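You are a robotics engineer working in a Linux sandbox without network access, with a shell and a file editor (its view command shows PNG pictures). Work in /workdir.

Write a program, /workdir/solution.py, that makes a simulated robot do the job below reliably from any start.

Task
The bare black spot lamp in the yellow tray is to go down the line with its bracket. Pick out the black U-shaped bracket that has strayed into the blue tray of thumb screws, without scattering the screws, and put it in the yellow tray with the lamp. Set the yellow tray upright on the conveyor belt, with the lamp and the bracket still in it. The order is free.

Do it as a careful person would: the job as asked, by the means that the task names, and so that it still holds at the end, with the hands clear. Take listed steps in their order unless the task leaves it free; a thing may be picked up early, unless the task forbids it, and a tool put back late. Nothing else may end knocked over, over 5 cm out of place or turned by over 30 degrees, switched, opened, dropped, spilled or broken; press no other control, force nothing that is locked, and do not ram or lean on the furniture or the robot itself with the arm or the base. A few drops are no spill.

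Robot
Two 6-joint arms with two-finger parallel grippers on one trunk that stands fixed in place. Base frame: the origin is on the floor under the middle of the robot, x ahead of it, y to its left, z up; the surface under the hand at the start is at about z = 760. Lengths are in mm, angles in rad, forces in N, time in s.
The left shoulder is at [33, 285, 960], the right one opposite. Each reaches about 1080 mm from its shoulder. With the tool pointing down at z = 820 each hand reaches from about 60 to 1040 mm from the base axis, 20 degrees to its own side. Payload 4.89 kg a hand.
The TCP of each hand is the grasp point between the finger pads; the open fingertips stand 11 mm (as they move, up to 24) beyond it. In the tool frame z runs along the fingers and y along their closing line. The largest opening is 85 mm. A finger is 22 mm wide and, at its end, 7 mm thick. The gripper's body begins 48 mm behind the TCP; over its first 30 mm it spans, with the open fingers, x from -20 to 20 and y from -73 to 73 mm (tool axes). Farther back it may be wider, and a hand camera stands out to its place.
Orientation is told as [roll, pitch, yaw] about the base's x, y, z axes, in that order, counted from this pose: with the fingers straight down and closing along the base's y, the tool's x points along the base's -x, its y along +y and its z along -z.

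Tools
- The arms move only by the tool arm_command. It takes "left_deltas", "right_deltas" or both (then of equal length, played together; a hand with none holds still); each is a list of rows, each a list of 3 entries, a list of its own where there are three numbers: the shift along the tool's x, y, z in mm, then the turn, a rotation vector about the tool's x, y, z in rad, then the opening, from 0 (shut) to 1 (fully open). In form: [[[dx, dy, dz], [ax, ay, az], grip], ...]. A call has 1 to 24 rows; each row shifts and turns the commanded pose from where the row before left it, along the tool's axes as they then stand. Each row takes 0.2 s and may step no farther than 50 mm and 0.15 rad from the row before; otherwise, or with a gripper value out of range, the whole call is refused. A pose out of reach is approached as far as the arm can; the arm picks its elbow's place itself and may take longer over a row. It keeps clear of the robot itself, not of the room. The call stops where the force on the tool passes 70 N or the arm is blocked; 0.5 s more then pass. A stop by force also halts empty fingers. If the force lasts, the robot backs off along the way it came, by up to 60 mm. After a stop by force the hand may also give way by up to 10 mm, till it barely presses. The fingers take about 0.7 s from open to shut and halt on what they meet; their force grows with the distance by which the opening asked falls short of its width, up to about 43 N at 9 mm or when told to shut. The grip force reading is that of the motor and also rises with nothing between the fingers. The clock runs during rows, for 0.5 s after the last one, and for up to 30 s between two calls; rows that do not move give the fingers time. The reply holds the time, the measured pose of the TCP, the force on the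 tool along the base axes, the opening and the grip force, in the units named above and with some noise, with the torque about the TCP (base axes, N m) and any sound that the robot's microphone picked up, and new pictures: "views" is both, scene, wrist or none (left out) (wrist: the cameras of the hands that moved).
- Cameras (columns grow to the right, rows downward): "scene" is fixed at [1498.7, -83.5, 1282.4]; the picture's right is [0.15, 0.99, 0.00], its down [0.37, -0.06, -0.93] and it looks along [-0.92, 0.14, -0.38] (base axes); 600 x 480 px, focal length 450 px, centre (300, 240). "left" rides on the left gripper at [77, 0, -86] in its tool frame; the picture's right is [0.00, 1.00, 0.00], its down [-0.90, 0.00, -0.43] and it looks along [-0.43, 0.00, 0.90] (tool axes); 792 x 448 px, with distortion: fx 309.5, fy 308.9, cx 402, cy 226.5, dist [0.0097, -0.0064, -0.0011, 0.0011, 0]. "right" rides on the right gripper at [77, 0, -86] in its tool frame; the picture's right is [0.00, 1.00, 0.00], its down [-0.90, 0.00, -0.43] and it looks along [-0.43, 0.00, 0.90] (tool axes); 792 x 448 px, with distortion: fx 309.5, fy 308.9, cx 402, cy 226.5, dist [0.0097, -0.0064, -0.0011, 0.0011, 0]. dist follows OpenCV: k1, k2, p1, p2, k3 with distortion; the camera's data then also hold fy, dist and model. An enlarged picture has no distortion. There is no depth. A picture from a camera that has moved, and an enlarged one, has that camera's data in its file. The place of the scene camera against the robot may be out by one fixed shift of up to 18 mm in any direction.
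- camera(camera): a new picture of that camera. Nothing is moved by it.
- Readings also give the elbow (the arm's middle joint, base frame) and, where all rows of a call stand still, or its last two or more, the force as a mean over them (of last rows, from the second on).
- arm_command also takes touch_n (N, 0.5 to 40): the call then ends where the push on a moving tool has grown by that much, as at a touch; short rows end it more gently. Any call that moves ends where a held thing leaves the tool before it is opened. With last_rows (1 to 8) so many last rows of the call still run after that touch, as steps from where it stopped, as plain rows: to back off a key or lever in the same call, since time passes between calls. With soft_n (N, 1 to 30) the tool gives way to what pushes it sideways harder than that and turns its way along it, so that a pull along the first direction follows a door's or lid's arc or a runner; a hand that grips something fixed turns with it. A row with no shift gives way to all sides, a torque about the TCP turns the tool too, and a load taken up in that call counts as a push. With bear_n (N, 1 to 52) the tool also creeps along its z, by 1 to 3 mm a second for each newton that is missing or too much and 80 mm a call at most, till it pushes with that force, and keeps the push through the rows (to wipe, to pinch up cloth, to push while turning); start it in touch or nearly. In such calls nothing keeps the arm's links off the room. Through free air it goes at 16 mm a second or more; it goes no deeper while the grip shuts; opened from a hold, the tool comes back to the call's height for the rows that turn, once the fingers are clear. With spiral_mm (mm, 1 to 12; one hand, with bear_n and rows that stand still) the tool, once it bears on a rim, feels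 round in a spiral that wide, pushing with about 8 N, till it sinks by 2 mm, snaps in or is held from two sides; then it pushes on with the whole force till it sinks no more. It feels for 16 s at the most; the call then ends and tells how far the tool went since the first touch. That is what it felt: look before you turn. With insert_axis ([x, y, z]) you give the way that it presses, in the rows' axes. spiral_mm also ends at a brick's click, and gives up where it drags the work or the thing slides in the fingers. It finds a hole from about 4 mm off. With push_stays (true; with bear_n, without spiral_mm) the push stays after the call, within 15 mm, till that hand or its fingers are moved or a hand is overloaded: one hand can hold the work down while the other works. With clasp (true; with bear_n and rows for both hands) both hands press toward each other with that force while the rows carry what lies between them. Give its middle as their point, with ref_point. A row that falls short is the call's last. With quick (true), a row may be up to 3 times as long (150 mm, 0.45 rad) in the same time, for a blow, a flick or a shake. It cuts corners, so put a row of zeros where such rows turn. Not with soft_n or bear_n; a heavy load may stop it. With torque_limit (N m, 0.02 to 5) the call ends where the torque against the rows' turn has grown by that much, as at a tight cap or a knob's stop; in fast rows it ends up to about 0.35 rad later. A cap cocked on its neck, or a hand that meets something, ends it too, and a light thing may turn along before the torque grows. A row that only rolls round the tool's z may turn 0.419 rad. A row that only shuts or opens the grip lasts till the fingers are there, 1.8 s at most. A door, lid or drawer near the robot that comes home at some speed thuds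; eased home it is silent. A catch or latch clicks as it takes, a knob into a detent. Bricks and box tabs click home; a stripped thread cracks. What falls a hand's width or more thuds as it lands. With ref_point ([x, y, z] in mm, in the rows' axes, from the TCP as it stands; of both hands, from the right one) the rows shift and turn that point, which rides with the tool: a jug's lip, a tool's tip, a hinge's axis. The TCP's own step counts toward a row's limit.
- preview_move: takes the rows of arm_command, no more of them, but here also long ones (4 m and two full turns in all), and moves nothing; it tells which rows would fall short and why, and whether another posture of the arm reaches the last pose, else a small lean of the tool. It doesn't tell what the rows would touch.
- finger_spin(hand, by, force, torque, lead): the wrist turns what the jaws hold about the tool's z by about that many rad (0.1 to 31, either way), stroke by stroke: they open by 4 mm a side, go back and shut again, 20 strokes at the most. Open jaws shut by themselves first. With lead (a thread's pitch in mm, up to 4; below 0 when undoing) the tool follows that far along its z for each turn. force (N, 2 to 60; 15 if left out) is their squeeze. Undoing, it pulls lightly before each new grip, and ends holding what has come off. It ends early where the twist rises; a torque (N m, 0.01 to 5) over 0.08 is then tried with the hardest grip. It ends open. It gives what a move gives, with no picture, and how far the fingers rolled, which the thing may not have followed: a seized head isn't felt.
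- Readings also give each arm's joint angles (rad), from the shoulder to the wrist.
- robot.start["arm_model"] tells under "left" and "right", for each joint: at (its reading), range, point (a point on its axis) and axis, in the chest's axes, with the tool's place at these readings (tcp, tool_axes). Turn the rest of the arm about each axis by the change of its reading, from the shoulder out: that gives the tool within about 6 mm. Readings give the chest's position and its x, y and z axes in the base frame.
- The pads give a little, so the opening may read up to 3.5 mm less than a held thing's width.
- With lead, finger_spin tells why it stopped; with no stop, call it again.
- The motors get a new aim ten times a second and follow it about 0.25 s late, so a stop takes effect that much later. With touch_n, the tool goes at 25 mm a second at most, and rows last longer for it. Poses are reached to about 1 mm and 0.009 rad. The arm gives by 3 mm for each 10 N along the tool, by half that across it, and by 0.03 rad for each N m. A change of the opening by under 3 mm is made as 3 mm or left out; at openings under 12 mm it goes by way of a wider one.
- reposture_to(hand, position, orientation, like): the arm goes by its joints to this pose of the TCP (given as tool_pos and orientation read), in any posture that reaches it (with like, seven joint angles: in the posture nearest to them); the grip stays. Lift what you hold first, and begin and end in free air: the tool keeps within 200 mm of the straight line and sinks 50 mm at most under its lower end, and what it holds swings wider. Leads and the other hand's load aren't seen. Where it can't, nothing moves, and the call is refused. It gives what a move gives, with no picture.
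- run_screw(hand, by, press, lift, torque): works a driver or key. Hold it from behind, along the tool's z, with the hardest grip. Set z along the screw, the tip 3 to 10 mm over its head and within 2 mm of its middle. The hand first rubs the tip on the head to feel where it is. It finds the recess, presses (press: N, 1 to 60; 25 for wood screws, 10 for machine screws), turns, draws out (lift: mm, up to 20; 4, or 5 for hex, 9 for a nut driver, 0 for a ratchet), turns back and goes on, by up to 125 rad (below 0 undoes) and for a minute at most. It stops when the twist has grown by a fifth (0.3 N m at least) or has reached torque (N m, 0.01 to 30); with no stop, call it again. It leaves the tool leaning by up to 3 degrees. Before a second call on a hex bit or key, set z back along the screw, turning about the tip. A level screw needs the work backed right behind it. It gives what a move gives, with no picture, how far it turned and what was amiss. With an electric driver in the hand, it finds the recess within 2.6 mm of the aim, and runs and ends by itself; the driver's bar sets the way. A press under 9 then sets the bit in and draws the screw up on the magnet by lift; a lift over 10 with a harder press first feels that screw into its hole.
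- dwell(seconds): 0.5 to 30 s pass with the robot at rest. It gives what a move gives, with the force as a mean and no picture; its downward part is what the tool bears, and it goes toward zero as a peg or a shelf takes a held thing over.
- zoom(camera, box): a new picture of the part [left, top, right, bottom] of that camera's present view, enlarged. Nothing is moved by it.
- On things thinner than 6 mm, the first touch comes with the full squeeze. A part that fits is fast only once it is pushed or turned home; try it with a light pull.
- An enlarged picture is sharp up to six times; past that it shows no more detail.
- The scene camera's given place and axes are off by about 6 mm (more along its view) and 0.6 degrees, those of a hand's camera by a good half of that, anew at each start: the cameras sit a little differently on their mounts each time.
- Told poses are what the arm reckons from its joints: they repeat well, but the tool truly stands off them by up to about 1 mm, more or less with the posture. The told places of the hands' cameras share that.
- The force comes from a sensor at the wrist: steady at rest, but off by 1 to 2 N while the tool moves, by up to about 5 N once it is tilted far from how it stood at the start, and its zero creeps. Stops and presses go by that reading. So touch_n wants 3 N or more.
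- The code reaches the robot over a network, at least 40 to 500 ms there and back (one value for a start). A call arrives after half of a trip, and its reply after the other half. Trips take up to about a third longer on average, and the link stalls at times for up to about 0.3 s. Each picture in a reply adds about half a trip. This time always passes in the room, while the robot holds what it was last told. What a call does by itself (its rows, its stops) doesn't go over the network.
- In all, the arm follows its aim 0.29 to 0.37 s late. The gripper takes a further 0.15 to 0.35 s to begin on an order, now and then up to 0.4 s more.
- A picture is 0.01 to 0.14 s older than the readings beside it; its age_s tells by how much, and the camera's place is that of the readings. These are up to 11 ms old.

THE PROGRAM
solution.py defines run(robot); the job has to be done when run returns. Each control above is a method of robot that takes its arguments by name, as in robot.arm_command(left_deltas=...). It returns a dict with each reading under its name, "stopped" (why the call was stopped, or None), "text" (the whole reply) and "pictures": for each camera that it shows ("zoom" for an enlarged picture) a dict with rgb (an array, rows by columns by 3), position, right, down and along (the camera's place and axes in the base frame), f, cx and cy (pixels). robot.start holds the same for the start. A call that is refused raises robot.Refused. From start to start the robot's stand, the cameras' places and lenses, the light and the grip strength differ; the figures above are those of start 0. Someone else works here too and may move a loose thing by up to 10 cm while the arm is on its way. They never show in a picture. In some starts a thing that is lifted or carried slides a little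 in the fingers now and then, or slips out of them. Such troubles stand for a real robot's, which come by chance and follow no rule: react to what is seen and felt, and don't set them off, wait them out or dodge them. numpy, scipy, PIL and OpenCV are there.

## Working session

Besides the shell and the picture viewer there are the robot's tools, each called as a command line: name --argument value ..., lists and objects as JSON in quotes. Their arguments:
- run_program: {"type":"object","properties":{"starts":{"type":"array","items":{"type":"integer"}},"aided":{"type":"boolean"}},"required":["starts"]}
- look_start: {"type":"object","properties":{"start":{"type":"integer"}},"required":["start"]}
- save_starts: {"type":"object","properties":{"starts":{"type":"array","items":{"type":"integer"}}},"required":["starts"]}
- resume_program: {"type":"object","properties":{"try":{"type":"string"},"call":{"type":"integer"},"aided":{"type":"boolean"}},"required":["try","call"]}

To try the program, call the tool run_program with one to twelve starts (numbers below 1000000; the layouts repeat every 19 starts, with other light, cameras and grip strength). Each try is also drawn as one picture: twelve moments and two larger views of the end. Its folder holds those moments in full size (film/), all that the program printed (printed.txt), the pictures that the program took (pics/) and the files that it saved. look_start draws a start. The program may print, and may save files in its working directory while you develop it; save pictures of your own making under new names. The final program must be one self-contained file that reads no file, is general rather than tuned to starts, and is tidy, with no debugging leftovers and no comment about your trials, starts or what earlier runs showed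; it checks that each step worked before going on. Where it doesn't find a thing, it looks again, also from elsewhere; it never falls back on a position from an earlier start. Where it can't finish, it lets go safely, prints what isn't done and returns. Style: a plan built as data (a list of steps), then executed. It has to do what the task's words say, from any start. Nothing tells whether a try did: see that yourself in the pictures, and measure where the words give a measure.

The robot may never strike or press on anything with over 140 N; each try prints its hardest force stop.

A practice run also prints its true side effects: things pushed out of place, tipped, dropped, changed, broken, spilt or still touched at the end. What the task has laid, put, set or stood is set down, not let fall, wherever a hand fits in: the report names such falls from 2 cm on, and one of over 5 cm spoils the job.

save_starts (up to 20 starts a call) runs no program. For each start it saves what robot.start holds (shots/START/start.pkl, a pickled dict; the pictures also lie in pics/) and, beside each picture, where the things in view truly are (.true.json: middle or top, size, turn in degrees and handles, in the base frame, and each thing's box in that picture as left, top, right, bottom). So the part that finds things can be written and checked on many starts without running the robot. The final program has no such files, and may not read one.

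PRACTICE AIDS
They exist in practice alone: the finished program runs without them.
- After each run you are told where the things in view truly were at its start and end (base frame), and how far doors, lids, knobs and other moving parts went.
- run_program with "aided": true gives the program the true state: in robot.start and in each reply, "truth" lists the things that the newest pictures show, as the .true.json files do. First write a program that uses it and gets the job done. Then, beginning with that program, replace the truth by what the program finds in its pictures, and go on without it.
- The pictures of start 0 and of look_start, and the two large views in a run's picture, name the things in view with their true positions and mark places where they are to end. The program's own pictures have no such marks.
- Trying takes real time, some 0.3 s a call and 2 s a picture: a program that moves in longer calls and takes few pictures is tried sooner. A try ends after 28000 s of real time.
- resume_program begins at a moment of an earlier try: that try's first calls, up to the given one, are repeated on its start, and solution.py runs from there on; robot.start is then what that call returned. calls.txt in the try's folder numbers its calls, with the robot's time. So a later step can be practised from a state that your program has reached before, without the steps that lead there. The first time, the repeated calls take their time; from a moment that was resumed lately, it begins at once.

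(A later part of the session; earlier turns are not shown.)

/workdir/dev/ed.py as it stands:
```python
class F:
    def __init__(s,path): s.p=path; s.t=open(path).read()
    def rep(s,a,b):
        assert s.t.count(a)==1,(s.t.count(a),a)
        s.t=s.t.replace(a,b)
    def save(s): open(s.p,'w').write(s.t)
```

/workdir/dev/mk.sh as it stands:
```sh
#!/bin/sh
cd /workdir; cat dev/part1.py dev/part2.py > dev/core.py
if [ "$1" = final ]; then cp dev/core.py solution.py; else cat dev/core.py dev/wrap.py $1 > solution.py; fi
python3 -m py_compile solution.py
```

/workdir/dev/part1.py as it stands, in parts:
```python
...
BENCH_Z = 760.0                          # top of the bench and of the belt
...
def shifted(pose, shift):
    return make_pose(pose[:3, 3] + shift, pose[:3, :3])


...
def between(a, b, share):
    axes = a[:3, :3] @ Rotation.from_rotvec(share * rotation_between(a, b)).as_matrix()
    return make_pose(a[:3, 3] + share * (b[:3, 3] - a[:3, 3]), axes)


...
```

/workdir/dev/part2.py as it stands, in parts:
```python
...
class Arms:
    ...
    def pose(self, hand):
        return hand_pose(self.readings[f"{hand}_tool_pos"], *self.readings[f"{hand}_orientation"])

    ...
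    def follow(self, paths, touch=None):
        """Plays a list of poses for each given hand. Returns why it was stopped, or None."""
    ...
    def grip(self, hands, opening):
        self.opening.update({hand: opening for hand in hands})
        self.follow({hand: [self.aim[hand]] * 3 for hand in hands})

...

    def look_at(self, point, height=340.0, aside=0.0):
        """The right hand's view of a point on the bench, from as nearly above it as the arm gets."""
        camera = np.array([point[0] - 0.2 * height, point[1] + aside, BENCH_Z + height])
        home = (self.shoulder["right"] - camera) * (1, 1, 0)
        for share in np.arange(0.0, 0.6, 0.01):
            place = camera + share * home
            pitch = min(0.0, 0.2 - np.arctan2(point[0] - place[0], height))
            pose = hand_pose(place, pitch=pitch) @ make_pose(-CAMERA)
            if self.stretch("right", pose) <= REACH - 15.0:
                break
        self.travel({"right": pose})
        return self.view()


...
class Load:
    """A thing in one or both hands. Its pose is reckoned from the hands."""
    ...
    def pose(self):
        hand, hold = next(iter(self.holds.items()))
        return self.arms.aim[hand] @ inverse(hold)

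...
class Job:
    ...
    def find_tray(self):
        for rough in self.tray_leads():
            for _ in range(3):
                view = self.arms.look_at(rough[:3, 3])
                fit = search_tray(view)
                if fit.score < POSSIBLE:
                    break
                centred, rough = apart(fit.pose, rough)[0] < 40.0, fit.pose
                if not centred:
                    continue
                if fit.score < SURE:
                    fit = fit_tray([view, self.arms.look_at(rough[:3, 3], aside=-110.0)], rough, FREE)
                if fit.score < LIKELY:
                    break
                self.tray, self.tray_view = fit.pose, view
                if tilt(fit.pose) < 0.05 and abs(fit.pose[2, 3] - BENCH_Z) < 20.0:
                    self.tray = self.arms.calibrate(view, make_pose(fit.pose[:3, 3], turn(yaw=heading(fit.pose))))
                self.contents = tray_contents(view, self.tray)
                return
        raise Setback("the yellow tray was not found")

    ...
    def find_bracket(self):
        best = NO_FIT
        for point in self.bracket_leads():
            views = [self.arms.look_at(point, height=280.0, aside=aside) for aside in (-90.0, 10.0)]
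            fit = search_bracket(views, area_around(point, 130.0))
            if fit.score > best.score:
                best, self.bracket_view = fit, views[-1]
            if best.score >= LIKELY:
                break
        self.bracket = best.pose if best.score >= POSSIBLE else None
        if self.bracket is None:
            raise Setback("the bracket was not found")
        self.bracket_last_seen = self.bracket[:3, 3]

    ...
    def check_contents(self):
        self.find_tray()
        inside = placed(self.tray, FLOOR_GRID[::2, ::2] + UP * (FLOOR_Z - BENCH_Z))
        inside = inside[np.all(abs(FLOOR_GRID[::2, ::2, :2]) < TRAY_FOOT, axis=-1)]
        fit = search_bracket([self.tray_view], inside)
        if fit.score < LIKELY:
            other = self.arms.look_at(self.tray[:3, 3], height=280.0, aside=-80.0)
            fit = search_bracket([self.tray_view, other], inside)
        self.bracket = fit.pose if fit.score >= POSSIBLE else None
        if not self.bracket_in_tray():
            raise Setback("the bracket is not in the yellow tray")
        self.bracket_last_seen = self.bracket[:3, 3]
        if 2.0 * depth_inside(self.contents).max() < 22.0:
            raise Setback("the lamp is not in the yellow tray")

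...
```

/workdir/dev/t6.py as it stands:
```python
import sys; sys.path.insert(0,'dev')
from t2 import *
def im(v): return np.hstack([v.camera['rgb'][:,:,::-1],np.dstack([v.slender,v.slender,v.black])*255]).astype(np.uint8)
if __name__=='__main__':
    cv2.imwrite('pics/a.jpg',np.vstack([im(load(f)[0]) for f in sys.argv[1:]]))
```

run_program --starts '[20,21,22,23,24,25,26,27]' --aided true

```text
start 20: the program ran to its end; ended at 140 s after 65 calls; force stops 0; side effects: none; picture: runs/010_start20/film.png
truly, at the start (base frame, mm): reserve lamp bracket middle [510.0, 180.0, 792.0], turned -90.0 degrees; pass tray middle [580.0, -368.0, 787.0], turned -90.0 degrees; conveyor belt middle [847.0, 350.0, 730.0], turned -90.0 degrees; lamp bracket middle [597.0, 424.0, 866.0], turned -32.0 degrees; lamp bracket middle [606.0, 421.0, 882.0], turned -136.0 degrees; white lamp wire middle [564.0, -348.0, 796.0]; black lamp wire middle [567.0, -346.0, 795.0]; lamp bracket middle [520.0, 393.0, 847.0], turned -40.0 degrees; lamp bracket middle [603.0, 419.0, 854.0], turned 73.0 degrees; lamp bracket middle [572.0, 428.0, 859.0], turned 117.0 degrees; spot lamp middle [550.0, -400.0, 788.0], turned -90.0 degrees; lamp bracket middle [603.0, 439.0, 865.0], turned -110.0 degrees; lamp bracket middle [469.0, 370.0, 862.0], turned 140.0 degrees; thumb screw middle [648.0, 207.0, 774.0], turned 47.0 degrees; lamp bracket middle [511.0, 473.0, 899.0], turned -68.0 degrees; thumb screw middle [673.0, 225.0, 771.0], turned 91.0 degrees
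truly, at the end (base frame, mm): reserve lamp bracket middle [889.0, -14.0, 792.0], turned -89.0 degrees; pass tray middle [847.0, -17.0, 787.0], turned -89.0 degrees; conveyor belt middle [847.0, 350.0, 730.0], turned -90.0 degrees; white lamp wire middle [830.0, 3.0, 796.0]; black lamp wire middle [833.0, 5.0, 795.0]; spot lamp middle [817.0, -49.0, 788.0], turned -90.0 degrees; lamp bracket middle [482.0, 619.0, 900.0], turned 85.0 degrees; lamp bracket middle [454.0, 601.0, 896.0], turned 83.0 degrees; L-103 lamp plug middle [787.0, 50.0, 768.0], turned 71.0 degrees; lamp bracket middle [511.0, 473.0, 899.0], turned -68.0 degrees; lamp bracket middle [496.0, 643.0, 874.0], turned -99.0 degrees; lamp bracket middle [563.0, 546.0, 876.0], turned -159.0 degrees; lamp bracket middle [481.0, 476.0, 893.0], turned -144.0 degrees; lamp bracket middle [465.0, 566.0, 860.0], turned -24.0 degrees; lamp bracket middle [454.0, 511.0, 865.0], turned 152.0 degrees; lamp bracket middle [504.0, 563.0, 845.0], turned 24.0 degrees
truly, parts that move: test button slides from 0 (shut) to 4 (open) mm: -0 at the start, -0 to -0 on the way, -0 at the end; tester power switch turns from 0 (shut) to 90 (open) degrees: 0 at the start, 0 to 0 on the way, 0 at the end
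drop at share 0.77
Setback at 'put the bracket in the yellow tray': the bracket slipped out of the fingers.
Done: the yellow tray stands on the belt with the lamp and the bracket in it.

start 21: the program ran to its end; ended at 145 s after 65 calls; force stops 0; side effects: none; picture: runs/010_start21/film.png
truly, at the start (base frame, mm): reserve lamp bracket middle [510.0, 230.0, 792.0], turned -90.0 degrees; pass tray middle [580.0, -318.0, 787.0], turned -90.0 degrees; conveyor belt middle [847.0, 400.0, 730.0], turned -90.0 degrees; black lamp wire middle [567.0, -296.0, 795.0]; white lamp wire middle [564.0, -298.0, 796.0]; L-103 lamp plug middle [521.0, -250.0, 768.0], turned 70.0 degrees; spot lamp middle [550.0, -350.0, 788.0], turned -90.0 degrees; lamp bracket middle [597.0, 474.0, 866.0], turned -32.0 degrees; lamp bracket middle [606.0, 471.0, 882.0], turned -136.0 degrees; lamp bracket middle [520.0, 443.0, 847.0], turned -40.0 degrees; thumb screw middle [648.0, 257.0, 774.0], turned 47.0 degrees; thumb screw middle [609.0, 212.0, 777.0], turned 105.0 degrees; thumb screw middle [650.0, 218.0, 775.0], turned 117.0 degrees; thumb screw middle [579.0, 209.0, 771.0], turned 111.0 degrees; thumb screw middle [643.0, 185.0, 774.0], turned -65.0 degrees; thumb screw middle [641.0, 218.0, 774.0], turned 110.0 degrees
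truly, at the end (base frame, mm): reserve lamp bracket middle [883.0, 35.0, 802.0], turned -134.0 degrees; pass tray middle [846.0, -11.0, 787.0], turned -90.0 degrees; conveyor belt middle [847.0, 400.0, 730.0], turned -90.0 degrees; white lamp wire middle [828.0, 9.0, 796.0]; black lamp wire middle [832.0, 11.0, 795.0]; spot lamp middle [816.0, -43.0, 788.0], turned -90.0 degrees; lamp bracket middle [511.0, 523.0, 899.0], turned -68.0 degrees; L-103 lamp plug middle [783.0, 53.0, 768.0], turned 75.0 degrees; lamp bracket middle [481.0, 526.0, 893.0], turned -144.0 degrees; lamp bracket middle [563.0, 596.0, 876.0], turned -159.0 degrees; lamp bracket middle [454.0, 561.0, 865.0], turned 152.0 degrees; lamp bracket middle [559.0, 570.0, 865.0], turned 101.0 degrees; lamp bracket middle [504.0, 613.0, 845.0], turned 24.0 degrees; lamp bracket middle [496.0, 545.0, 839.0], turned 104.0 degrees; lamp bracket middle [557.0, 602.0, 866.0], turned 24.0 degrees; lamp bracket middle [608.0, 545.0, 880.0], turned 24.0 degrees
truly, parts that move: test button slides from 0 (shut) to 4 (open) mm: -0 at the start, -0 to -0 on the way, -0 at the end; tester power switch turns from 0 (shut) to 90 (open) degrees: 0 at the start, 0 to 0 on the way, 0 at the end
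drop at share 0.79
Setback at 'put the bracket in the yellow tray': the bracket slipped out of the fingers.
solution.py:784: UserWarning: Gimbal lock detected. Setting third angle to zero since it is not possible to uniquely determine all angles.
  fit = search_bracket(views, area_around(point, 130.0))
solution.py:835: UserWarning: Gimbal lock detected. Setting third angle to zero since it is not possible to uniquely determine all angles.
  fit = fit_bracket([self.arms.view()], self.bracket)
solution.py:888: UserWarning: Gimbal lock detected. Setting third angle to zero since it is not possible to uniquely determine all angles.
  fit = search_bracket([self.tray_view], inside)
Done: the yellow tray stands on the belt with the lamp and the bracket in it.

start 22: the program ran to its end; ended at 351 s after 179 calls; force stops 0; side effects: stock bracket was dropped, not set down; reserve lamp bracket was let fall 9 cm into its place; picture: runs/010_start22/film.png
truly, at the start (base frame, mm): reserve lamp bracket middle [560.0, 230.0, 792.0], turned -90.0 degrees; pass tray middle [630.0, -317.0, 787.0], turned -90.0 degrees; conveyor belt middle [897.0, 400.0, 730.0], turned -90.0 degrees; lamp bracket middle [570.0, 443.0, 847.0], turned -40.0 degrees; lamp bracket middle [518.0, 420.0, 862.0], turned 140.0 degrees; lamp bracket middle [647.0, 474.0, 866.0], turned -32.0 degrees; lamp bracket middle [656.0, 471.0, 882.0], turned -136.0 degrees; lamp bracket middle [622.0, 478.0, 859.0], turned 117.0 degrees; lamp bracket middle [561.0, 523.0, 899.0], turned -68.0 degrees; lamp bracket middle [653.0, 469.0, 854.0], turned 73.0 degrees; lamp bracket middle [524.0, 448.0, 855.0], turned -135.0 degrees; lamp bracket middle [653.0, 490.0, 865.0], turned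 -110.0 degrees; lamp bracket middle [575.0, 507.0, 842.0], turned 86.0 degrees; lamp bracket middle [573.0, 476.0, 851.0], turned 173.0 degrees; lamp bracket middle [557.0, 439.0, 810.0], turned 154.0 degrees; lamp bracket middle [531.0, 526.0, 893.0], turned -144.0 degrees
truly, at the end (base frame, mm): reserve lamp bracket middle [630.0, 32.0, 781.0], turned -83.0 degrees; pass tray middle [630.0, -317.0, 787.0], turned -90.0 degrees; conveyor belt middle [897.0, 400.0, 730.0], turned -90.0 degrees; thumb screw middle [647.0, 177.0, 774.0], turned 37.0 degrees; thumb screw middle [659.0, 212.0, 777.0], turned 105.0 degrees; thumb screw middle [676.0, 185.0, 771.0], turned -100.0 degrees; thumb screw middle [678.0, 146.0, 775.0], turned -132.0 degrees; thumb screw middle [693.0, 186.0, 774.0], turned -65.0 degrees; thumb screw middle [666.0, 166.0, 771.0], turned 49.0 degrees; thumb screw middle [691.0, 165.0, 775.0], turned -49.0 degrees; thumb screw middle [629.0, 209.0, 771.0], turned 111.0 degrees; thumb screw middle [647.0, 138.0, 775.0], turned 120.0 degrees; thumb screw middle [675.0, 203.0, 774.0], turned 133.0 degrees; thumb screw middle [640.0, 203.0, 774.0], turned -129.0 degrees; thumb screw middle [608.0, 202.0, 777.0], turned -24.0 degrees; thumb screw middle [638.0, 150.0, 771.0], turned -138.0 degrees
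truly, parts that move: test button slides from 0 (shut) to 4 (open) mm: -0 at the start, -0 to -0 on the way, -0 at the end; tester power switch turns from 0 (shut) to 90 (open) degrees: 0 at the start, 0 to 0 on the way, 0 at the end
drop at share 0.28
Setback at 'put the bracket in the yellow tray': the bracket slipped out of the fingers.
solution.py:806: UserWarning: Gimbal lock detected. Setting third angle to zero since it is not possible to uniquely determine all angles.
  fit = search_bracket([view], area)
solution.py:784: UserWarning: Gimbal lock detected. Setting third angle to zero since it is not possible to uniquely determine all angles.
  fit = search_bracket(views, area_around(point, 130.0))
Setback at 'find the bracket': the bracket was not found.
Setback at 'pick the bracket up': the fingers met something above the bracket.
Setback at 'pick the bracket up': the bracket is no longer where it was seen.
Setback at 'find the bracket': the bracket was not found.
Setback at 'find the bracket': the bracket was not found.
Not done: find the bracket; pick the bracket up; put the bracket in the yellow tray; find the conveyor belt; see that the lamp and the bracket are in the tray; choose the holds and the place on the belt; take the tray with both hands; carry the tray over the belt; set the tray down on the belt; see that the tray stands on the belt with both in it.

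start 23: the program ran to its end; ended at 137 s after 51 calls; force stops 0; side effects: stock bracket was dropped, not set down; reserve lamp bracket was let fall 9 cm into its place; picture: runs/010_start23/film.png
truly, at the start (base frame, mm): reserve lamp bracket middle [510.0, 180.0, 792.0], turned -90.0 degrees; pass tray middle [580.0, -368.0, 787.0], turned -90.0 degrees; conveyor belt middle [847.0, 350.0, 730.0], turned -90.0 degrees; white lamp wire middle [564.0, -348.0, 796.0]; black lamp wire middle [567.0, -346.0, 795.0]; L-103 lamp plug middle [521.0, -300.0, 768.0], turned 70.0 degrees; spot lamp middle [550.0, -400.0, 788.0], turned -90.0 degrees; thumb screw middle [558.0, 152.0, 777.0], turned -24.0 degrees; thumb screw middle [570.0, 107.0, 771.0], turned 33.0 degrees; screw tray middle [554.0, 70.0, 790.0], turned -92.0 degrees; thumb screw middle [579.0, 159.0, 771.0], turned 111.0 degrees; thumb screw middle [597.0, 126.0, 774.0], turned 37.0 degrees; thumb screw middle [588.0, 100.0, 771.0], turned -138.0 degrees; thumb screw middle [570.0, 140.0, 774.0], turned -64.0 degrees; thumb screw middle [597.0, 88.0, 775.0], turned 120.0 degrees; thumb screw middle [462.0, 119.0, 782.0], turned 152.0 degrees
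truly, at the end (base frame, mm): reserve lamp bracket middle [881.0, 12.0, 792.0], turned -89.0 degrees; pass tray middle [848.0, -17.0, 787.0], turned -90.0 degrees; conveyor belt middle [847.0, 350.0, 730.0], turned -90.0 degrees; white lamp wire middle [831.0, 3.0, 796.0]; black lamp wire middle [835.0, 5.0, 795.0]; spot lamp middle [817.0, -50.0, 788.0], turned -90.0 degrees; lamp bracket middle [482.0, 619.0, 900.0], turned 85.0 degrees; lamp bracket middle [454.0, 601.0, 896.0], turned 83.0 degrees; L-103 lamp plug middle [788.0, 50.0, 768.0], turned 70.0 degrees; lamp bracket middle [511.0, 473.0, 899.0], turned -68.0 degrees; lamp bracket middle [496.0, 643.0, 874.0], turned -99.0 degrees; lamp bracket middle [563.0, 546.0, 876.0], turned -159.0 degrees; lamp bracket middle [481.0, 476.0, 893.0], turned -144.0 degrees; lamp bracket middle [465.0, 566.0, 860.0], turned -24.0 degrees; lamp bracket middle [454.0, 511.0, 865.0], turned 152.0 degrees; lamp bracket middle [504.0, 563.0, 845.0], turned 24.0 degrees
truly, parts that move: test button slides from 0 (shut) to 4 (open) mm: -0 at the start, -0 to -0 on the way, -0 at the end; tester power switch turns from 0 (shut) to 90 (open) degrees: 0 at the start, 0 to 0 on the way, 0 at the end
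drop at share 0.91
Setback at 'put the bracket in the yellow tray': the bracket slipped out of the fingers.
Done: the yellow tray stands on the belt with the lamp and the bracket in it.

start 24: the program ran to its end; ended at 310 s after 140 calls; force stops 0; side effects: none; picture: runs/010_start24/film.png
truly, at the start (base frame, mm): reserve lamp bracket middle [510.0, 230.0, 792.0], turned -90.0 degrees; pass tray middle [580.0, -318.0, 787.0], turned -90.0 degrees; conveyor belt middle [847.0, 400.0, 730.0], turned -90.0 degrees; lamp bracket middle [606.0, 471.0, 882.0], turned -136.0 degrees; lamp bracket middle [597.0, 474.0, 866.0], turned -32.0 degrees; lamp bracket middle [603.0, 469.0, 854.0], turned 73.0 degrees; lamp bracket middle [520.0, 443.0, 847.0], turned -40.0 degrees; lamp bracket middle [572.0, 478.0, 859.0], turned 117.0 degrees; lamp bracket middle [603.0, 489.0, 865.0], turned -110.0 degrees; lamp bracket middle [608.0, 545.0, 880.0], turned 24.0 degrees; lamp bracket middle [511.0, 523.0, 899.0], turned -68.0 degrees; lamp bracket middle [469.0, 420.0, 862.0], turned 140.0 degrees; lamp bracket middle [579.0, 554.0, 878.0], turned -171.0 degrees; lamp bracket middle [575.0, 468.0, 805.0], turned -29.0 degrees; lamp bracket middle [523.0, 476.0, 851.0], turned 173.0 degrees; lamp bracket middle [602.0, 429.0, 811.0], turned 1.0 degrees
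truly, at the end (base frame, mm): reserve lamp bracket middle [884.0, 23.0, 779.0], turned -176.0 degrees; pass tray middle [849.0, -12.0, 787.0], turned -90.0 degrees; conveyor belt middle [847.0, 400.0, 730.0], turned -90.0 degrees; spot lamp middle [819.0, -46.0, 788.0], turned -90.0 degrees; white lamp wire middle [842.0, -3.0, 789.0]; black lamp wire middle [846.0, -1.0, 789.0]; black lamp wire middle [854.0, -267.0, 791.0]; white lamp wire middle [852.0, -270.0, 792.0]; L-103 lamp plug middle [802.0, 38.0, 772.0], turned 71.0 degrees; L-104 lamp plug middle [797.0, -257.0, 764.0], turned 104.0 degrees; lamp bracket middle [482.0, 669.0, 900.0], turned 85.0 degrees; lamp bracket middle [511.0, 523.0, 899.0], turned -68.0 degrees; spot lamp middle [840.0, -310.0, 784.0], turned -104.0 degrees; lamp bracket middle [481.0, 526.0, 893.0], turned -144.0 degrees; lamp bracket middle [454.0, 651.0, 896.0], turned 83.0 degrees; lamp bracket middle [563.0, 596.0, 876.0], turned -159.0 degrees
truly, parts that move: test button slides from 0 (shut) to 4 (open) mm: -0 at the start, -0 to -0 on the way, -0 at the end; tester power switch turns from 0 (shut) to 90 (open) degrees: 0 at the start, 0 to 0 on the way, 0 at the end
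drop at share 0.56
Setback at 'put the bracket in the yellow tray': the bracket slipped out of the fingers.
Setback at 'pick the bracket up': the bracket is no longer where it was seen.
Setback at 'put the bracket in the yellow tray': the bracket could not be lowered onto the yellow tray's floor.
Setback at 'pick the bracket up': the fingers met something above the bracket.
Done: the yellow tray stands on the belt with the lamp and the bracket in it.

start 25: the program ran to its end; ended at 139 s after 65 calls; force stops 0; side effects: none; picture: runs/010_start25/film.png
truly, at the start (base frame, mm): reserve lamp bracket middle [560.0, 230.0, 792.0], turned -90.0 degrees; pass tray middle [630.0, -318.0, 787.0], turned -90.0 degrees; conveyor belt middle [897.0, 400.0, 730.0], turned -90.0 degrees; lamp bracket middle [647.0, 474.0, 866.0], turned -32.0 degrees; lamp bracket middle [656.0, 471.0, 882.0], turned -136.0 degrees; lamp bracket middle [570.0, 443.0, 847.0], turned -40.0 degrees; lamp bracket middle [622.0, 478.0, 859.0], turned 117.0 degrees; lamp bracket middle [653.0, 469.0, 854.0], turned 73.0 degrees; lamp bracket middle [519.0, 420.0, 862.0], turned 140.0 degrees; lamp bracket middle [653.0, 489.0, 865.0], turned -110.0 degrees; lamp bracket middle [561.0, 523.0, 899.0], turned -68.0 degrees; thumb screw middle [698.0, 257.0, 774.0], turned 47.0 degrees; lamp bracket middle [652.0, 429.0, 811.0], turned 1.0 degrees; lamp bracket middle [573.0, 476.0, 851.0], turned 173.0 degrees; lamp bracket middle [625.0, 468.0, 805.0], turned -29.0 degrees; thumb screw middle [723.0, 275.0, 771.0], turned 91.0 degrees
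truly, at the end (base frame, mm): reserve lamp bracket middle [919.0, 15.0, 802.0], turned 165.0 degrees; pass tray middle [896.0, -17.0, 787.0], turned -90.0 degrees; conveyor belt middle [897.0, 400.0, 730.0], turned -90.0 degrees; white lamp wire middle [879.0, 3.0, 796.0]; spot lamp middle [866.0, -49.0, 788.0], turned -90.0 degrees; black lamp wire middle [883.0, 5.0, 795.0]; lamp bracket middle [532.0, 669.0, 900.0], turned 85.0 degrees; lamp bracket middle [561.0, 523.0, 899.0], turned -68.0 degrees; L-103 lamp plug middle [836.0, 51.0, 768.0], turned 69.0 degrees; lamp bracket middle [504.0, 651.0, 896.0], turned 83.0 degrees; lamp bracket middle [531.0, 526.0, 893.0], turned -144.0 degrees; lamp bracket middle [504.0, 561.0, 865.0], turned 152.0 degrees; lamp bracket middle [515.0, 616.0, 860.0], turned -24.0 degrees; lamp bracket middle [500.0, 553.0, 837.0], turned -106.0 degrees; lamp bracket middle [613.0, 596.0, 876.0], turned -159.0 degrees; lamp bracket middle [546.0, 693.0, 874.0], turned -99.0 degrees
truly, parts that move: test button slides from 0 (shut) to 4 (open) mm: -0 at the start, -0 to -0 on the way, -0 at the end; tester power switch turns from 0 (shut) to 90 (open) degrees: 0 at the start, 0 to 0 on the way, 0 at the end
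drop at share 0.54
Setback at 'put the bracket in the yellow tray': the bracket slipped out of the fingers.
solution.py:784: UserWarning: Gimbal lock detected. Setting third angle to zero since it is not possible to uniquely determine all angles.
  fit = search_bracket(views, area_around(point, 130.0))
solution.py:835: UserWarning: Gimbal lock detected. Setting third angle to zero since it is not possible to uniquely determine all angles.
  fit = fit_bracket([self.arms.view()], self.bracket)
solution.py:888: UserWarning: Gimbal lock detected. Setting third angle to zero since it is not possible to uniquely determine all angles.
  fit = search_bracket([self.tray_view], inside)
Done: the yellow tray stands on the belt with the lamp and the bracket in it.

start 26: the program ran to its end; ended at 195 s after 89 calls; force stops 0; side effects: none; picture: runs/010_start26/film.png
truly, at the start (base frame, mm): reserve lamp bracket middle [510.0, 180.0, 792.0], turned -90.0 degrees; pass tray middle [580.0, -367.0, 787.0], turned -90.0 degrees; conveyor belt middle [847.0, 350.0, 730.0], turned -90.0 degrees; white lamp wire middle [564.0, -348.0, 796.0]; black lamp wire middle [567.0, -345.0, 795.0]; lamp bracket middle [520.0, 393.0, 847.0], turned -40.0 degrees; lamp bracket middle [468.0, 370.0, 862.0], turned 140.0 degrees; lamp bracket middle [597.0, 424.0, 866.0], turned -32.0 degrees; spot lamp middle [550.0, -400.0, 788.0], turned -90.0 degrees; lamp bracket middle [606.0, 421.0, 882.0], turned -136.0 degrees; L-103 lamp plug middle [521.0, -300.0, 768.0], turned 70.0 degrees; lamp bracket middle [572.0, 428.0, 859.0], turned 117.0 degrees; thumb screw middle [558.0, 152.0, 777.0], turned -24.0 degrees; thumb screw middle [579.0, 159.0, 771.0], turned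 111.0 degrees; lamp bracket middle [474.0, 398.0, 855.0], turned -135.0 degrees; lamp bracket middle [511.0, 473.0, 899.0], turned -68.0 degrees
truly, at the end (base frame, mm): reserve lamp bracket middle [861.0, 16.0, 794.0], turned 177.0 degrees; pass tray middle [849.0, -12.0, 787.0], turned -90.0 degrees; conveyor belt middle [847.0, 350.0, 730.0], turned -90.0 degrees; spot lamp middle [818.0, -45.0, 788.0], turned -90.0 degrees; white lamp wire middle [833.0, -5.0, 788.0]; black lamp wire middle [837.0, -3.0, 786.0]; lamp bracket middle [482.0, 619.0, 900.0], turned 85.0 degrees; L-103 lamp plug middle [796.0, 45.0, 773.0], turned 56.0 degrees; lamp bracket middle [454.0, 601.0, 896.0], turned 83.0 degrees; lamp bracket middle [511.0, 473.0, 899.0], turned -68.0 degrees; lamp bracket middle [496.0, 643.0, 874.0], turned -99.0 degrees; lamp bracket middle [563.0, 547.0, 876.0], turned -159.0 degrees; lamp bracket middle [481.0, 476.0, 893.0], turned -144.0 degrees; lamp bracket middle [465.0, 567.0, 860.0], turned -24.0 degrees; lamp bracket middle [454.0, 511.0, 865.0], turned 152.0 degrees; lamp bracket middle [504.0, 563.0, 845.0], turned 24.0 degrees
truly, parts that move: test button slides from 0 (shut) to 4 (open) mm: -0 at the start, -0 to -0 on the way, -0 at the end; tester power switch turns from 0 (shut) to 90 (open) degrees: 0 at the start, 0 to 0 on the way, 0 at the end
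drop at share 0.66
Setback at 'put the bracket in the yellow tray': the bracket slipped out of the fingers.
Setback at 'pick the bracket up': the fingers met something above the bracket.
Setback at 'pick the bracket up': the fingers met something above the bracket.
Done: the yellow tray stands on the belt with the lamp and the bracket in it.

start 27: the program ran to its end; ended at 129 s after 51 calls; force stops 0; side effects: stock bracket was dropped, not set down; reserve lamp bracket was let fall 9 cm into its place; picture: runs/010_start27/film.png
truly, at the start (base frame, mm): reserve lamp bracket middle [510.0, 230.0, 792.0], turned -90.0 degrees; pass tray middle [580.0, -318.0, 787.0], turned -90.0 degrees; conveyor belt middle [847.0, 400.0, 730.0], turned -90.0 degrees; black lamp wire middle [567.0, -296.0, 795.0]; white lamp wire middle [564.0, -298.0, 796.0]; lamp bracket middle [597.0, 474.0, 866.0], turned -32.0 degrees; lamp bracket middle [520.0, 443.0, 847.0], turned -40.0 degrees; lamp bracket middle [606.0, 471.0, 882.0], turned -136.0 degrees; L-104 lamp plug middle [797.0, -257.0, 764.0], turned 104.0 degrees; white lamp wire middle [852.0, -270.0, 792.0]; spot lamp middle [550.0, -350.0, 788.0], turned -90.0 degrees; black lamp wire middle [854.0, -267.0, 791.0]; spot lamp middle [840.0, -310.0, 784.0], turned -104.0 degrees; lamp bracket middle [572.0, 478.0, 859.0], turned 117.0 degrees; lamp bracket middle [469.0, 420.0, 862.0], turned 140.0 degrees; lamp bracket middle [603.0, 469.0, 854.0], turned 73.0 degrees
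truly, at the end (base frame, mm): reserve lamp bracket middle [868.0, 22.0, 802.0], turned -68.0 degrees; pass tray middle [848.0, -12.0, 787.0], turned -90.0 degrees; conveyor belt middle [847.0, 400.0, 730.0], turned -90.0 degrees; white lamp wire middle [832.0, 9.0, 796.0]; black lamp wire middle [835.0, 11.0, 795.0]; spot lamp middle [818.0, -44.0, 788.0], turned -90.0 degrees; lamp bracket middle [482.0, 669.0, 900.0], turned 85.0 degrees; lamp bracket middle [511.0, 523.0, 899.0], turned -68.0 degrees; L-103 lamp plug middle [789.0, 56.0, 768.0], turned 70.0 degrees; lamp bracket middle [481.0, 526.0, 893.0], turned -144.0 degrees; lamp bracket middle [454.0, 651.0, 896.0], turned 83.0 degrees; lamp bracket middle [563.0, 596.0, 876.0], turned -159.0 degrees; lamp bracket middle [454.0, 561.0, 865.0], turned 152.0 degrees; lamp bracket middle [559.0, 570.0, 865.0], turned 101.0 degrees; lamp bracket middle [465.0, 616.0, 860.0], turned -24.0 degrees; lamp bracket middle [496.0, 693.0, 874.0], turned -99.0 degrees
truly, parts that move: test button slides from 0 (shut) to 4 (open) mm: -0 at the start, -0 to -0 on the way, -0 at the end; tester power switch turns from 0 (shut) to 90 (open) degrees: 0 at the start, 0 to 0 on the way, 0 at the end
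drop at share 0.83
Setback at 'put the bracket in the yellow tray': the bracket slipped out of the fingers.
solution.py:784: UserWarning: Gimbal lock detected. Setting third angle to zero since it is not possible to uniquely determine all angles.
  fit = search_bracket(views, area_around(point, 130.0))
solution.py:888: UserWarning: Gimbal lock detected. Setting third angle to zero since it is not possible to uniquely determine all angles.
  fit = search_bracket([self.tray_view], inside)
Done: the yellow tray stands on the belt with the lamp and the bracket in it.
```

```bash
cd /workdir && head -1 runs/010_start22/log.txt; grep -E "FIT|STEP|SETBACK|PIC|stopped" runs/010_start22/log.txt | sed -n 16,75p | cut -c1-150
```

```text
CWD /workdir/runs/010_start22
 #16 PIC right bracket [560.0, 230.0, 792.0] -90.0 0 tray [630.0, -317.0, 787.0] -90.0 0
   FIT fit_bracket 0.80 [560.0, 226.0, 764.0] [0.0, 0.0, 1.6]
STEP put the bracket in the yellow tray
SETBACK the bracket slipped out of the fingers
STEP move the left arm aside
STEP find the yellow tray
 #25 PIC right bracket [630.0, 32.0, 781.0] -83.0 90 tray [630.0, -317.0, 787.0] -90.0 0
   FIT search_tray 0.93 [631.7, -319.4, 760.0] [0.0, 0.0, -3.14]
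STEP find the bracket
 #27 PIC right bracket [630.0, 32.0, 781.0] -83.0 90 tray [630.0, -317.0, 787.0] -90.0 0
 #29 PIC right bracket [630.0, 32.0, 781.0] -83.0 90 tray [630.0, -317.0, 787.0] -90.0 0
   FIT search_bracket 0.37 [501.0, 12.9, 764.0] [0.0, 0.0, 0.15]
 #31 PIC right bracket [630.0, 32.0, 781.0] -83.0 90 tray [630.0, -317.0, 787.0] -90.0 0
   FIT search_bracket 0.45 [568.5, 38.0, 802.0] [2.57, 1.57, 0.0]
 #33 PIC right bracket [630.0, 32.0, 781.0] -83.0 90 tray [630.0, -317.0, 787.0] -90.0 0
 #35 PIC right bracket [630.0, 32.0, 781.0] -83.0 90 tray [630.0, -317.0, 787.0] -90.0 0
   FIT search_bracket 0.29 [607.5, 71.0, 802.0] [0.42, 1.57, 0.0]
 #37 PIC right bracket [630.0, 32.0, 781.0] -83.0 90 tray [630.0, -317.0, 787.0] -90.0 0
   FIT search_bracket 0.33 [726.0, 272.5, 764.0] [0.0, 0.0, 0.79]
 #39 PIC right bracket [630.0, 32.0, 781.0] -83.0 90 tray [630.0, -317.0, 787.0] -90.0 0
   FIT search_bracket 0.40 [676.0, -72.0, 764.0] [0.0, 0.0, -0.05]
 #41 PIC right bracket [630.0, 32.0, 781.0] -83.0 90 tray [630.0, -317.0, 787.0] -90.0 0
 #43 PIC right bracket [630.0, 32.0, 781.0] -83.0 90 tray [630.0, -317.0, 787.0] -90.0 0
   FIT search_bracket 0.27 [597.0, 27.0, 764.0] [0.0, 0.0, 2.34]
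 #45 PIC right bracket [630.0, 32.0, 781.0] -83.0 90 tray [630.0, -317.0, 787.0] -90.0 0
   FIT search_bracket 0.35 [638.5, 77.9, 764.0] [0.0, 0.0, 1.87]
 #47 PIC right bracket [630.0, 32.0, 781.0] -83.0 90 tray [630.0, -317.0, 787.0] -90.0 0
   FIT search_bracket 0.56 [648.0, 204.5, 764.0] [0.0, 0.0, 0.37]
 #49 PIC right bracket [630.0, 32.0, 781.0] -83.0 90 tray [630.0, -317.0, 787.0] -90.0 0
 #51 PIC right bracket [630.0, 32.0, 781.0] -83.0 90 tray [630.0, -317.0, 787.0] -90.0 0
   FIT search_bracket 0.32 [712.0, 112.5, 764.0] [0.0, 0.0, 0.97]
SETBACK the bracket was not found
STEP move the left arm aside
STEP find the yellow tray
 #54 PIC right bracket [630.0, 32.0, 781.0] -83.0 90 tray [630.0, -317.0, 787.0] -90.0 0
   FIT search_tray 0.92 [632.4, -319.1, 760.0] [0.0, 0.0, 0.0]
STEP find the bracket
 #56 PIC right bracket [630.0, 32.0, 781.0] -83.0 90 tray [630.0, -317.0, 787.0] -90.0 0
 #58 PIC right bracket [630.0, 32.0, 781.0] -83.0 90 tray [630.0, -317.0, 787.0] -90.0 0
   FIT search_bracket 0.43 [516.5, 19.4, 764.0] [0.0, 0.0, 0.29]
 #60 PIC right bracket [630.0, 32.0, 781.0] -83.0 90 tray [630.0, -317.0, 787.0] -90.0 0
   FIT search_bracket 0.44 [569.0, 38.5, 802.0] [2.56, 1.57, 0.0]
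 #62 PIC right bracket [630.0, 32.0, 781.0] -83.0 90 tray [630.0, -317.0, 787.0] -90.0 0
 #64 PIC right bracket [630.0, 32.0, 781.0] -83.0 90 tray [630.0, -317.0, 787.0] -90.0 0
   FIT search_bracket 0.32 [548.5, 29.5, 764.0] [0.0, 0.0, 0.55]
 #66 PIC right bracket [630.0, 32.0, 781.0] -83.0 90 tray [630.0, -317.0, 787.0] -90.0 0
   FIT search_bracket 0.34 [725.5, 272.5, 764.0] [0.0, 0.0, 0.81]
 #68 PIC right bracket [630.0, 32.0, 781.0] -83.0 90 tray [630.0, -317.0, 787.0] -90.0 0
   FIT search_bracket 0.43 [619.5, -69.6, 764.0] [0.0, 0.0, -0.05]
 #70 PIC right bracket [630.0, 32.0, 781.0] -83.0 90 tray [630.0, -317.0, 787.0] -90.0 0
 #72 PIC right bracket [630.0, 32.0, 781.0] -83.0 90 tray [630.0, -317.0, 787.0] -90.0 0
   FIT search_bracket 0.25 [617.5, 52.9, 802.0] [-1.37, 1.57, 0.0]
 #74 PIC right bracket [630.0, 32.0, 781.0] -83.0 90 tray [630.0, -317.0, 787.0] -90.0 0
   FIT search_bracket 0.39 [637.0, 78.0, 764.0] [0.0, 0.0, 1.83]
 #76 PIC right bracket [630.0, 32.0, 781.0] -83.0 90 tray [630.0, -317.0, 787.0] -90.0 0
   FIT search_bracket 0.56 [648.0, 204.0, 764.0] [0.0, 0.0, 0.49]
 #78 PIC right bracket [630.0, 32.0, 781.0] -83.0 90 tray [630.0, -317.0, 787.0] -90.0 0
 #80 PIC right bracket [630.0, 32.0, 781.0] -83.0 90 tray [630.0, -317.0, 787.0] -90.0 0
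   FIT search_bracket 0.30 [712.0, 111.5, 764.0] [0.0, 0.0, 0.9]
STEP pick the bracket up
```

```bash
cd /workdir && python3 dev/t6.py runs/010_start22/c027_right.pkl runs/010_start22/c029_right.pkl
```

```text
(no output)
```

View /workdir/pics/a.jpg

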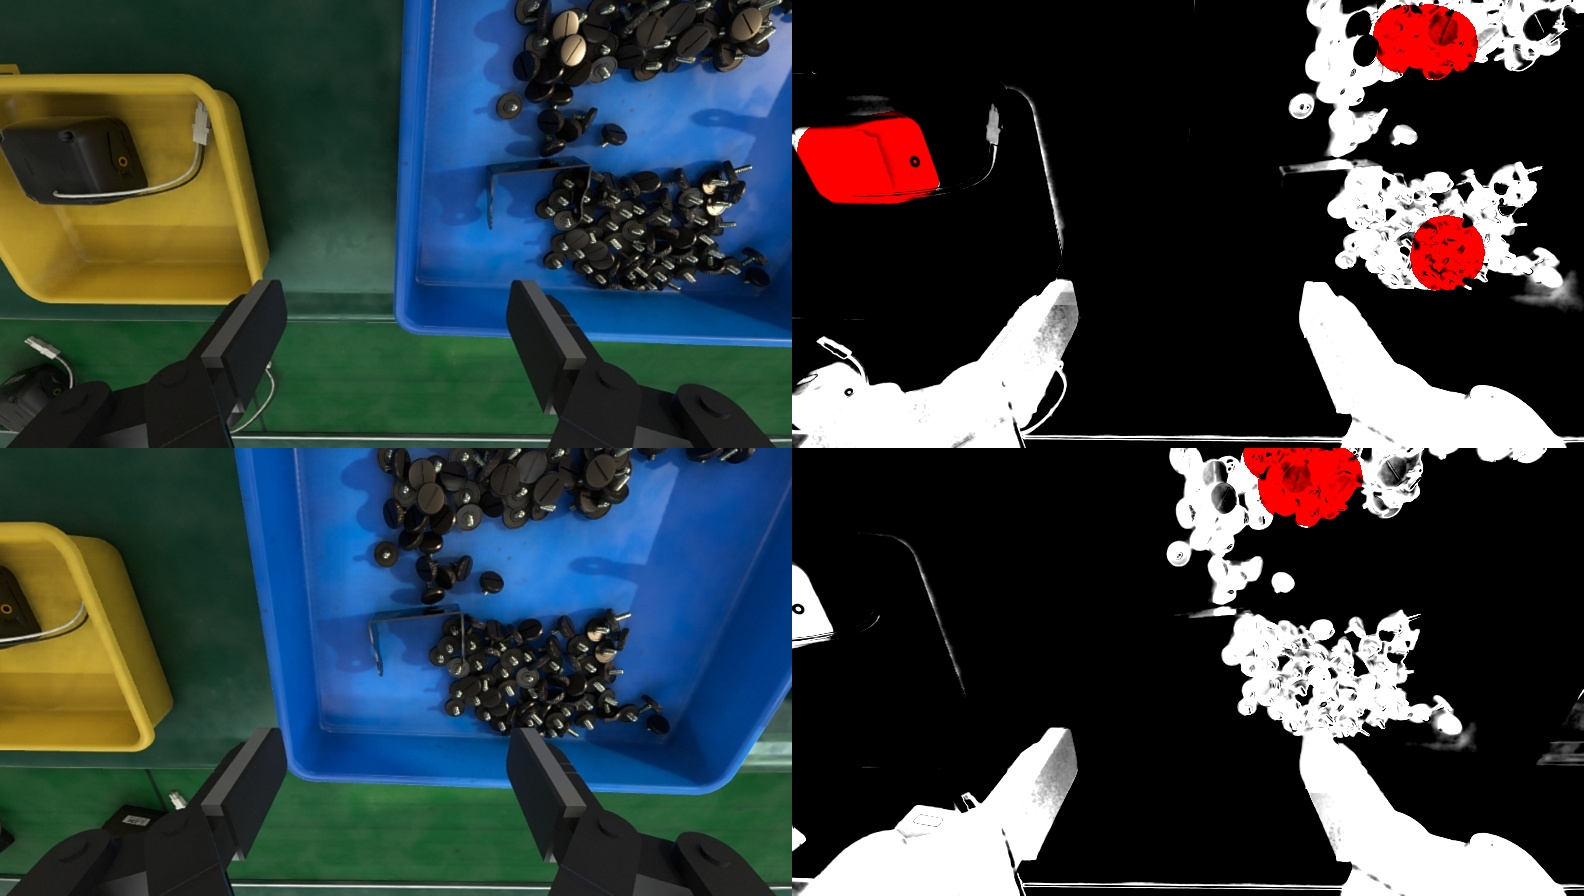

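```bash
cd /workdir && python3 - <<'EOF'
import sys; sys.path.insert(0,'dev')
from ed import F
f=F('dev/part2.py')
f.rep('''    def look_at(self, point, height=340.0, aside=0.0):
        """The right hand's view of a point on the bench, from as nearly above it as the arm gets."""
        camera = np.array([point[0] - 0.2 * height, point[1] + aside, BENCH_Z + height])
''','''    def look_at(self, point, height=340.0, offset=(-70.0, 0.0)):
        """The right hand's view of a point on the bench, from as near the given place as the arm gets."""
        camera = np.array([point[0] + offset[0], point[1] + offset[1], BENCH_Z + height])
''')
f.rep("aside=-110.0","offset=(-70.0, -110.0)")
f.rep("self.arms.look_at(point, height=280.0, aside=aside) for aside in (-90.0, 10.0)","self.arms.look_at(point, 280.0, offset) for offset in ((-55.0, -90.0), (-55.0, 10.0))")
f.rep("height=280.0, aside=-80.0","280.0, (-55.0, -80.0)")
f.save()
EOF
cat > dev/sab2.py <<'EOF'

# ===== sabotage: drop the bracket, record views, stop =====
import os, warnings
warnings.simplefilter('ignore')
class Stop(BaseException): pass
def sabotage(p):
    global _run
    seed=int(os.getcwd().split('start')[-1]); rng=np.random.default_rng(seed)
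    orig=Load.carry; st={'n':0}
    share=(seed%12)/11*0.62
    def carry(self,goal,step=25.0,touch=None):
        if self.name=='bracket':
            st['n']+=1
            if st['n']==2:
                print('drop at share %.2f'%share)
                orig(self,between(self.pose,goal,share),step)
                a=self.arms
                a.opening['right']=6.0
                a.follow({'right':[shifted(a.aim['right'],np.array([0.2,-1,0])*(i+1)*rng.uniform(10,30)) for i in range(2)]})
                a.grip(['right'],0.0)
                pt=self.pose[:3,3].copy(); n0=p.n
                for off in [(-55,-90),(-55,10),(-55,200),(-230,0),(-55,-200)]:
                    a.look_at(pt,280.0,off)
                pickle.dump(dict(pt=pt,n0=n0,depth=a.depth_error),open('info.pkl','wb'))
                raise Stop()
        return orig(self,goal,step,touch)
    Load.carry=carry
    r=_run
    def run2(p):
        try: r(p)
        except Stop: pass
    _run=run2
EOF
dev/mk.sh dev/sab2.py
```

```text
(no output)
```

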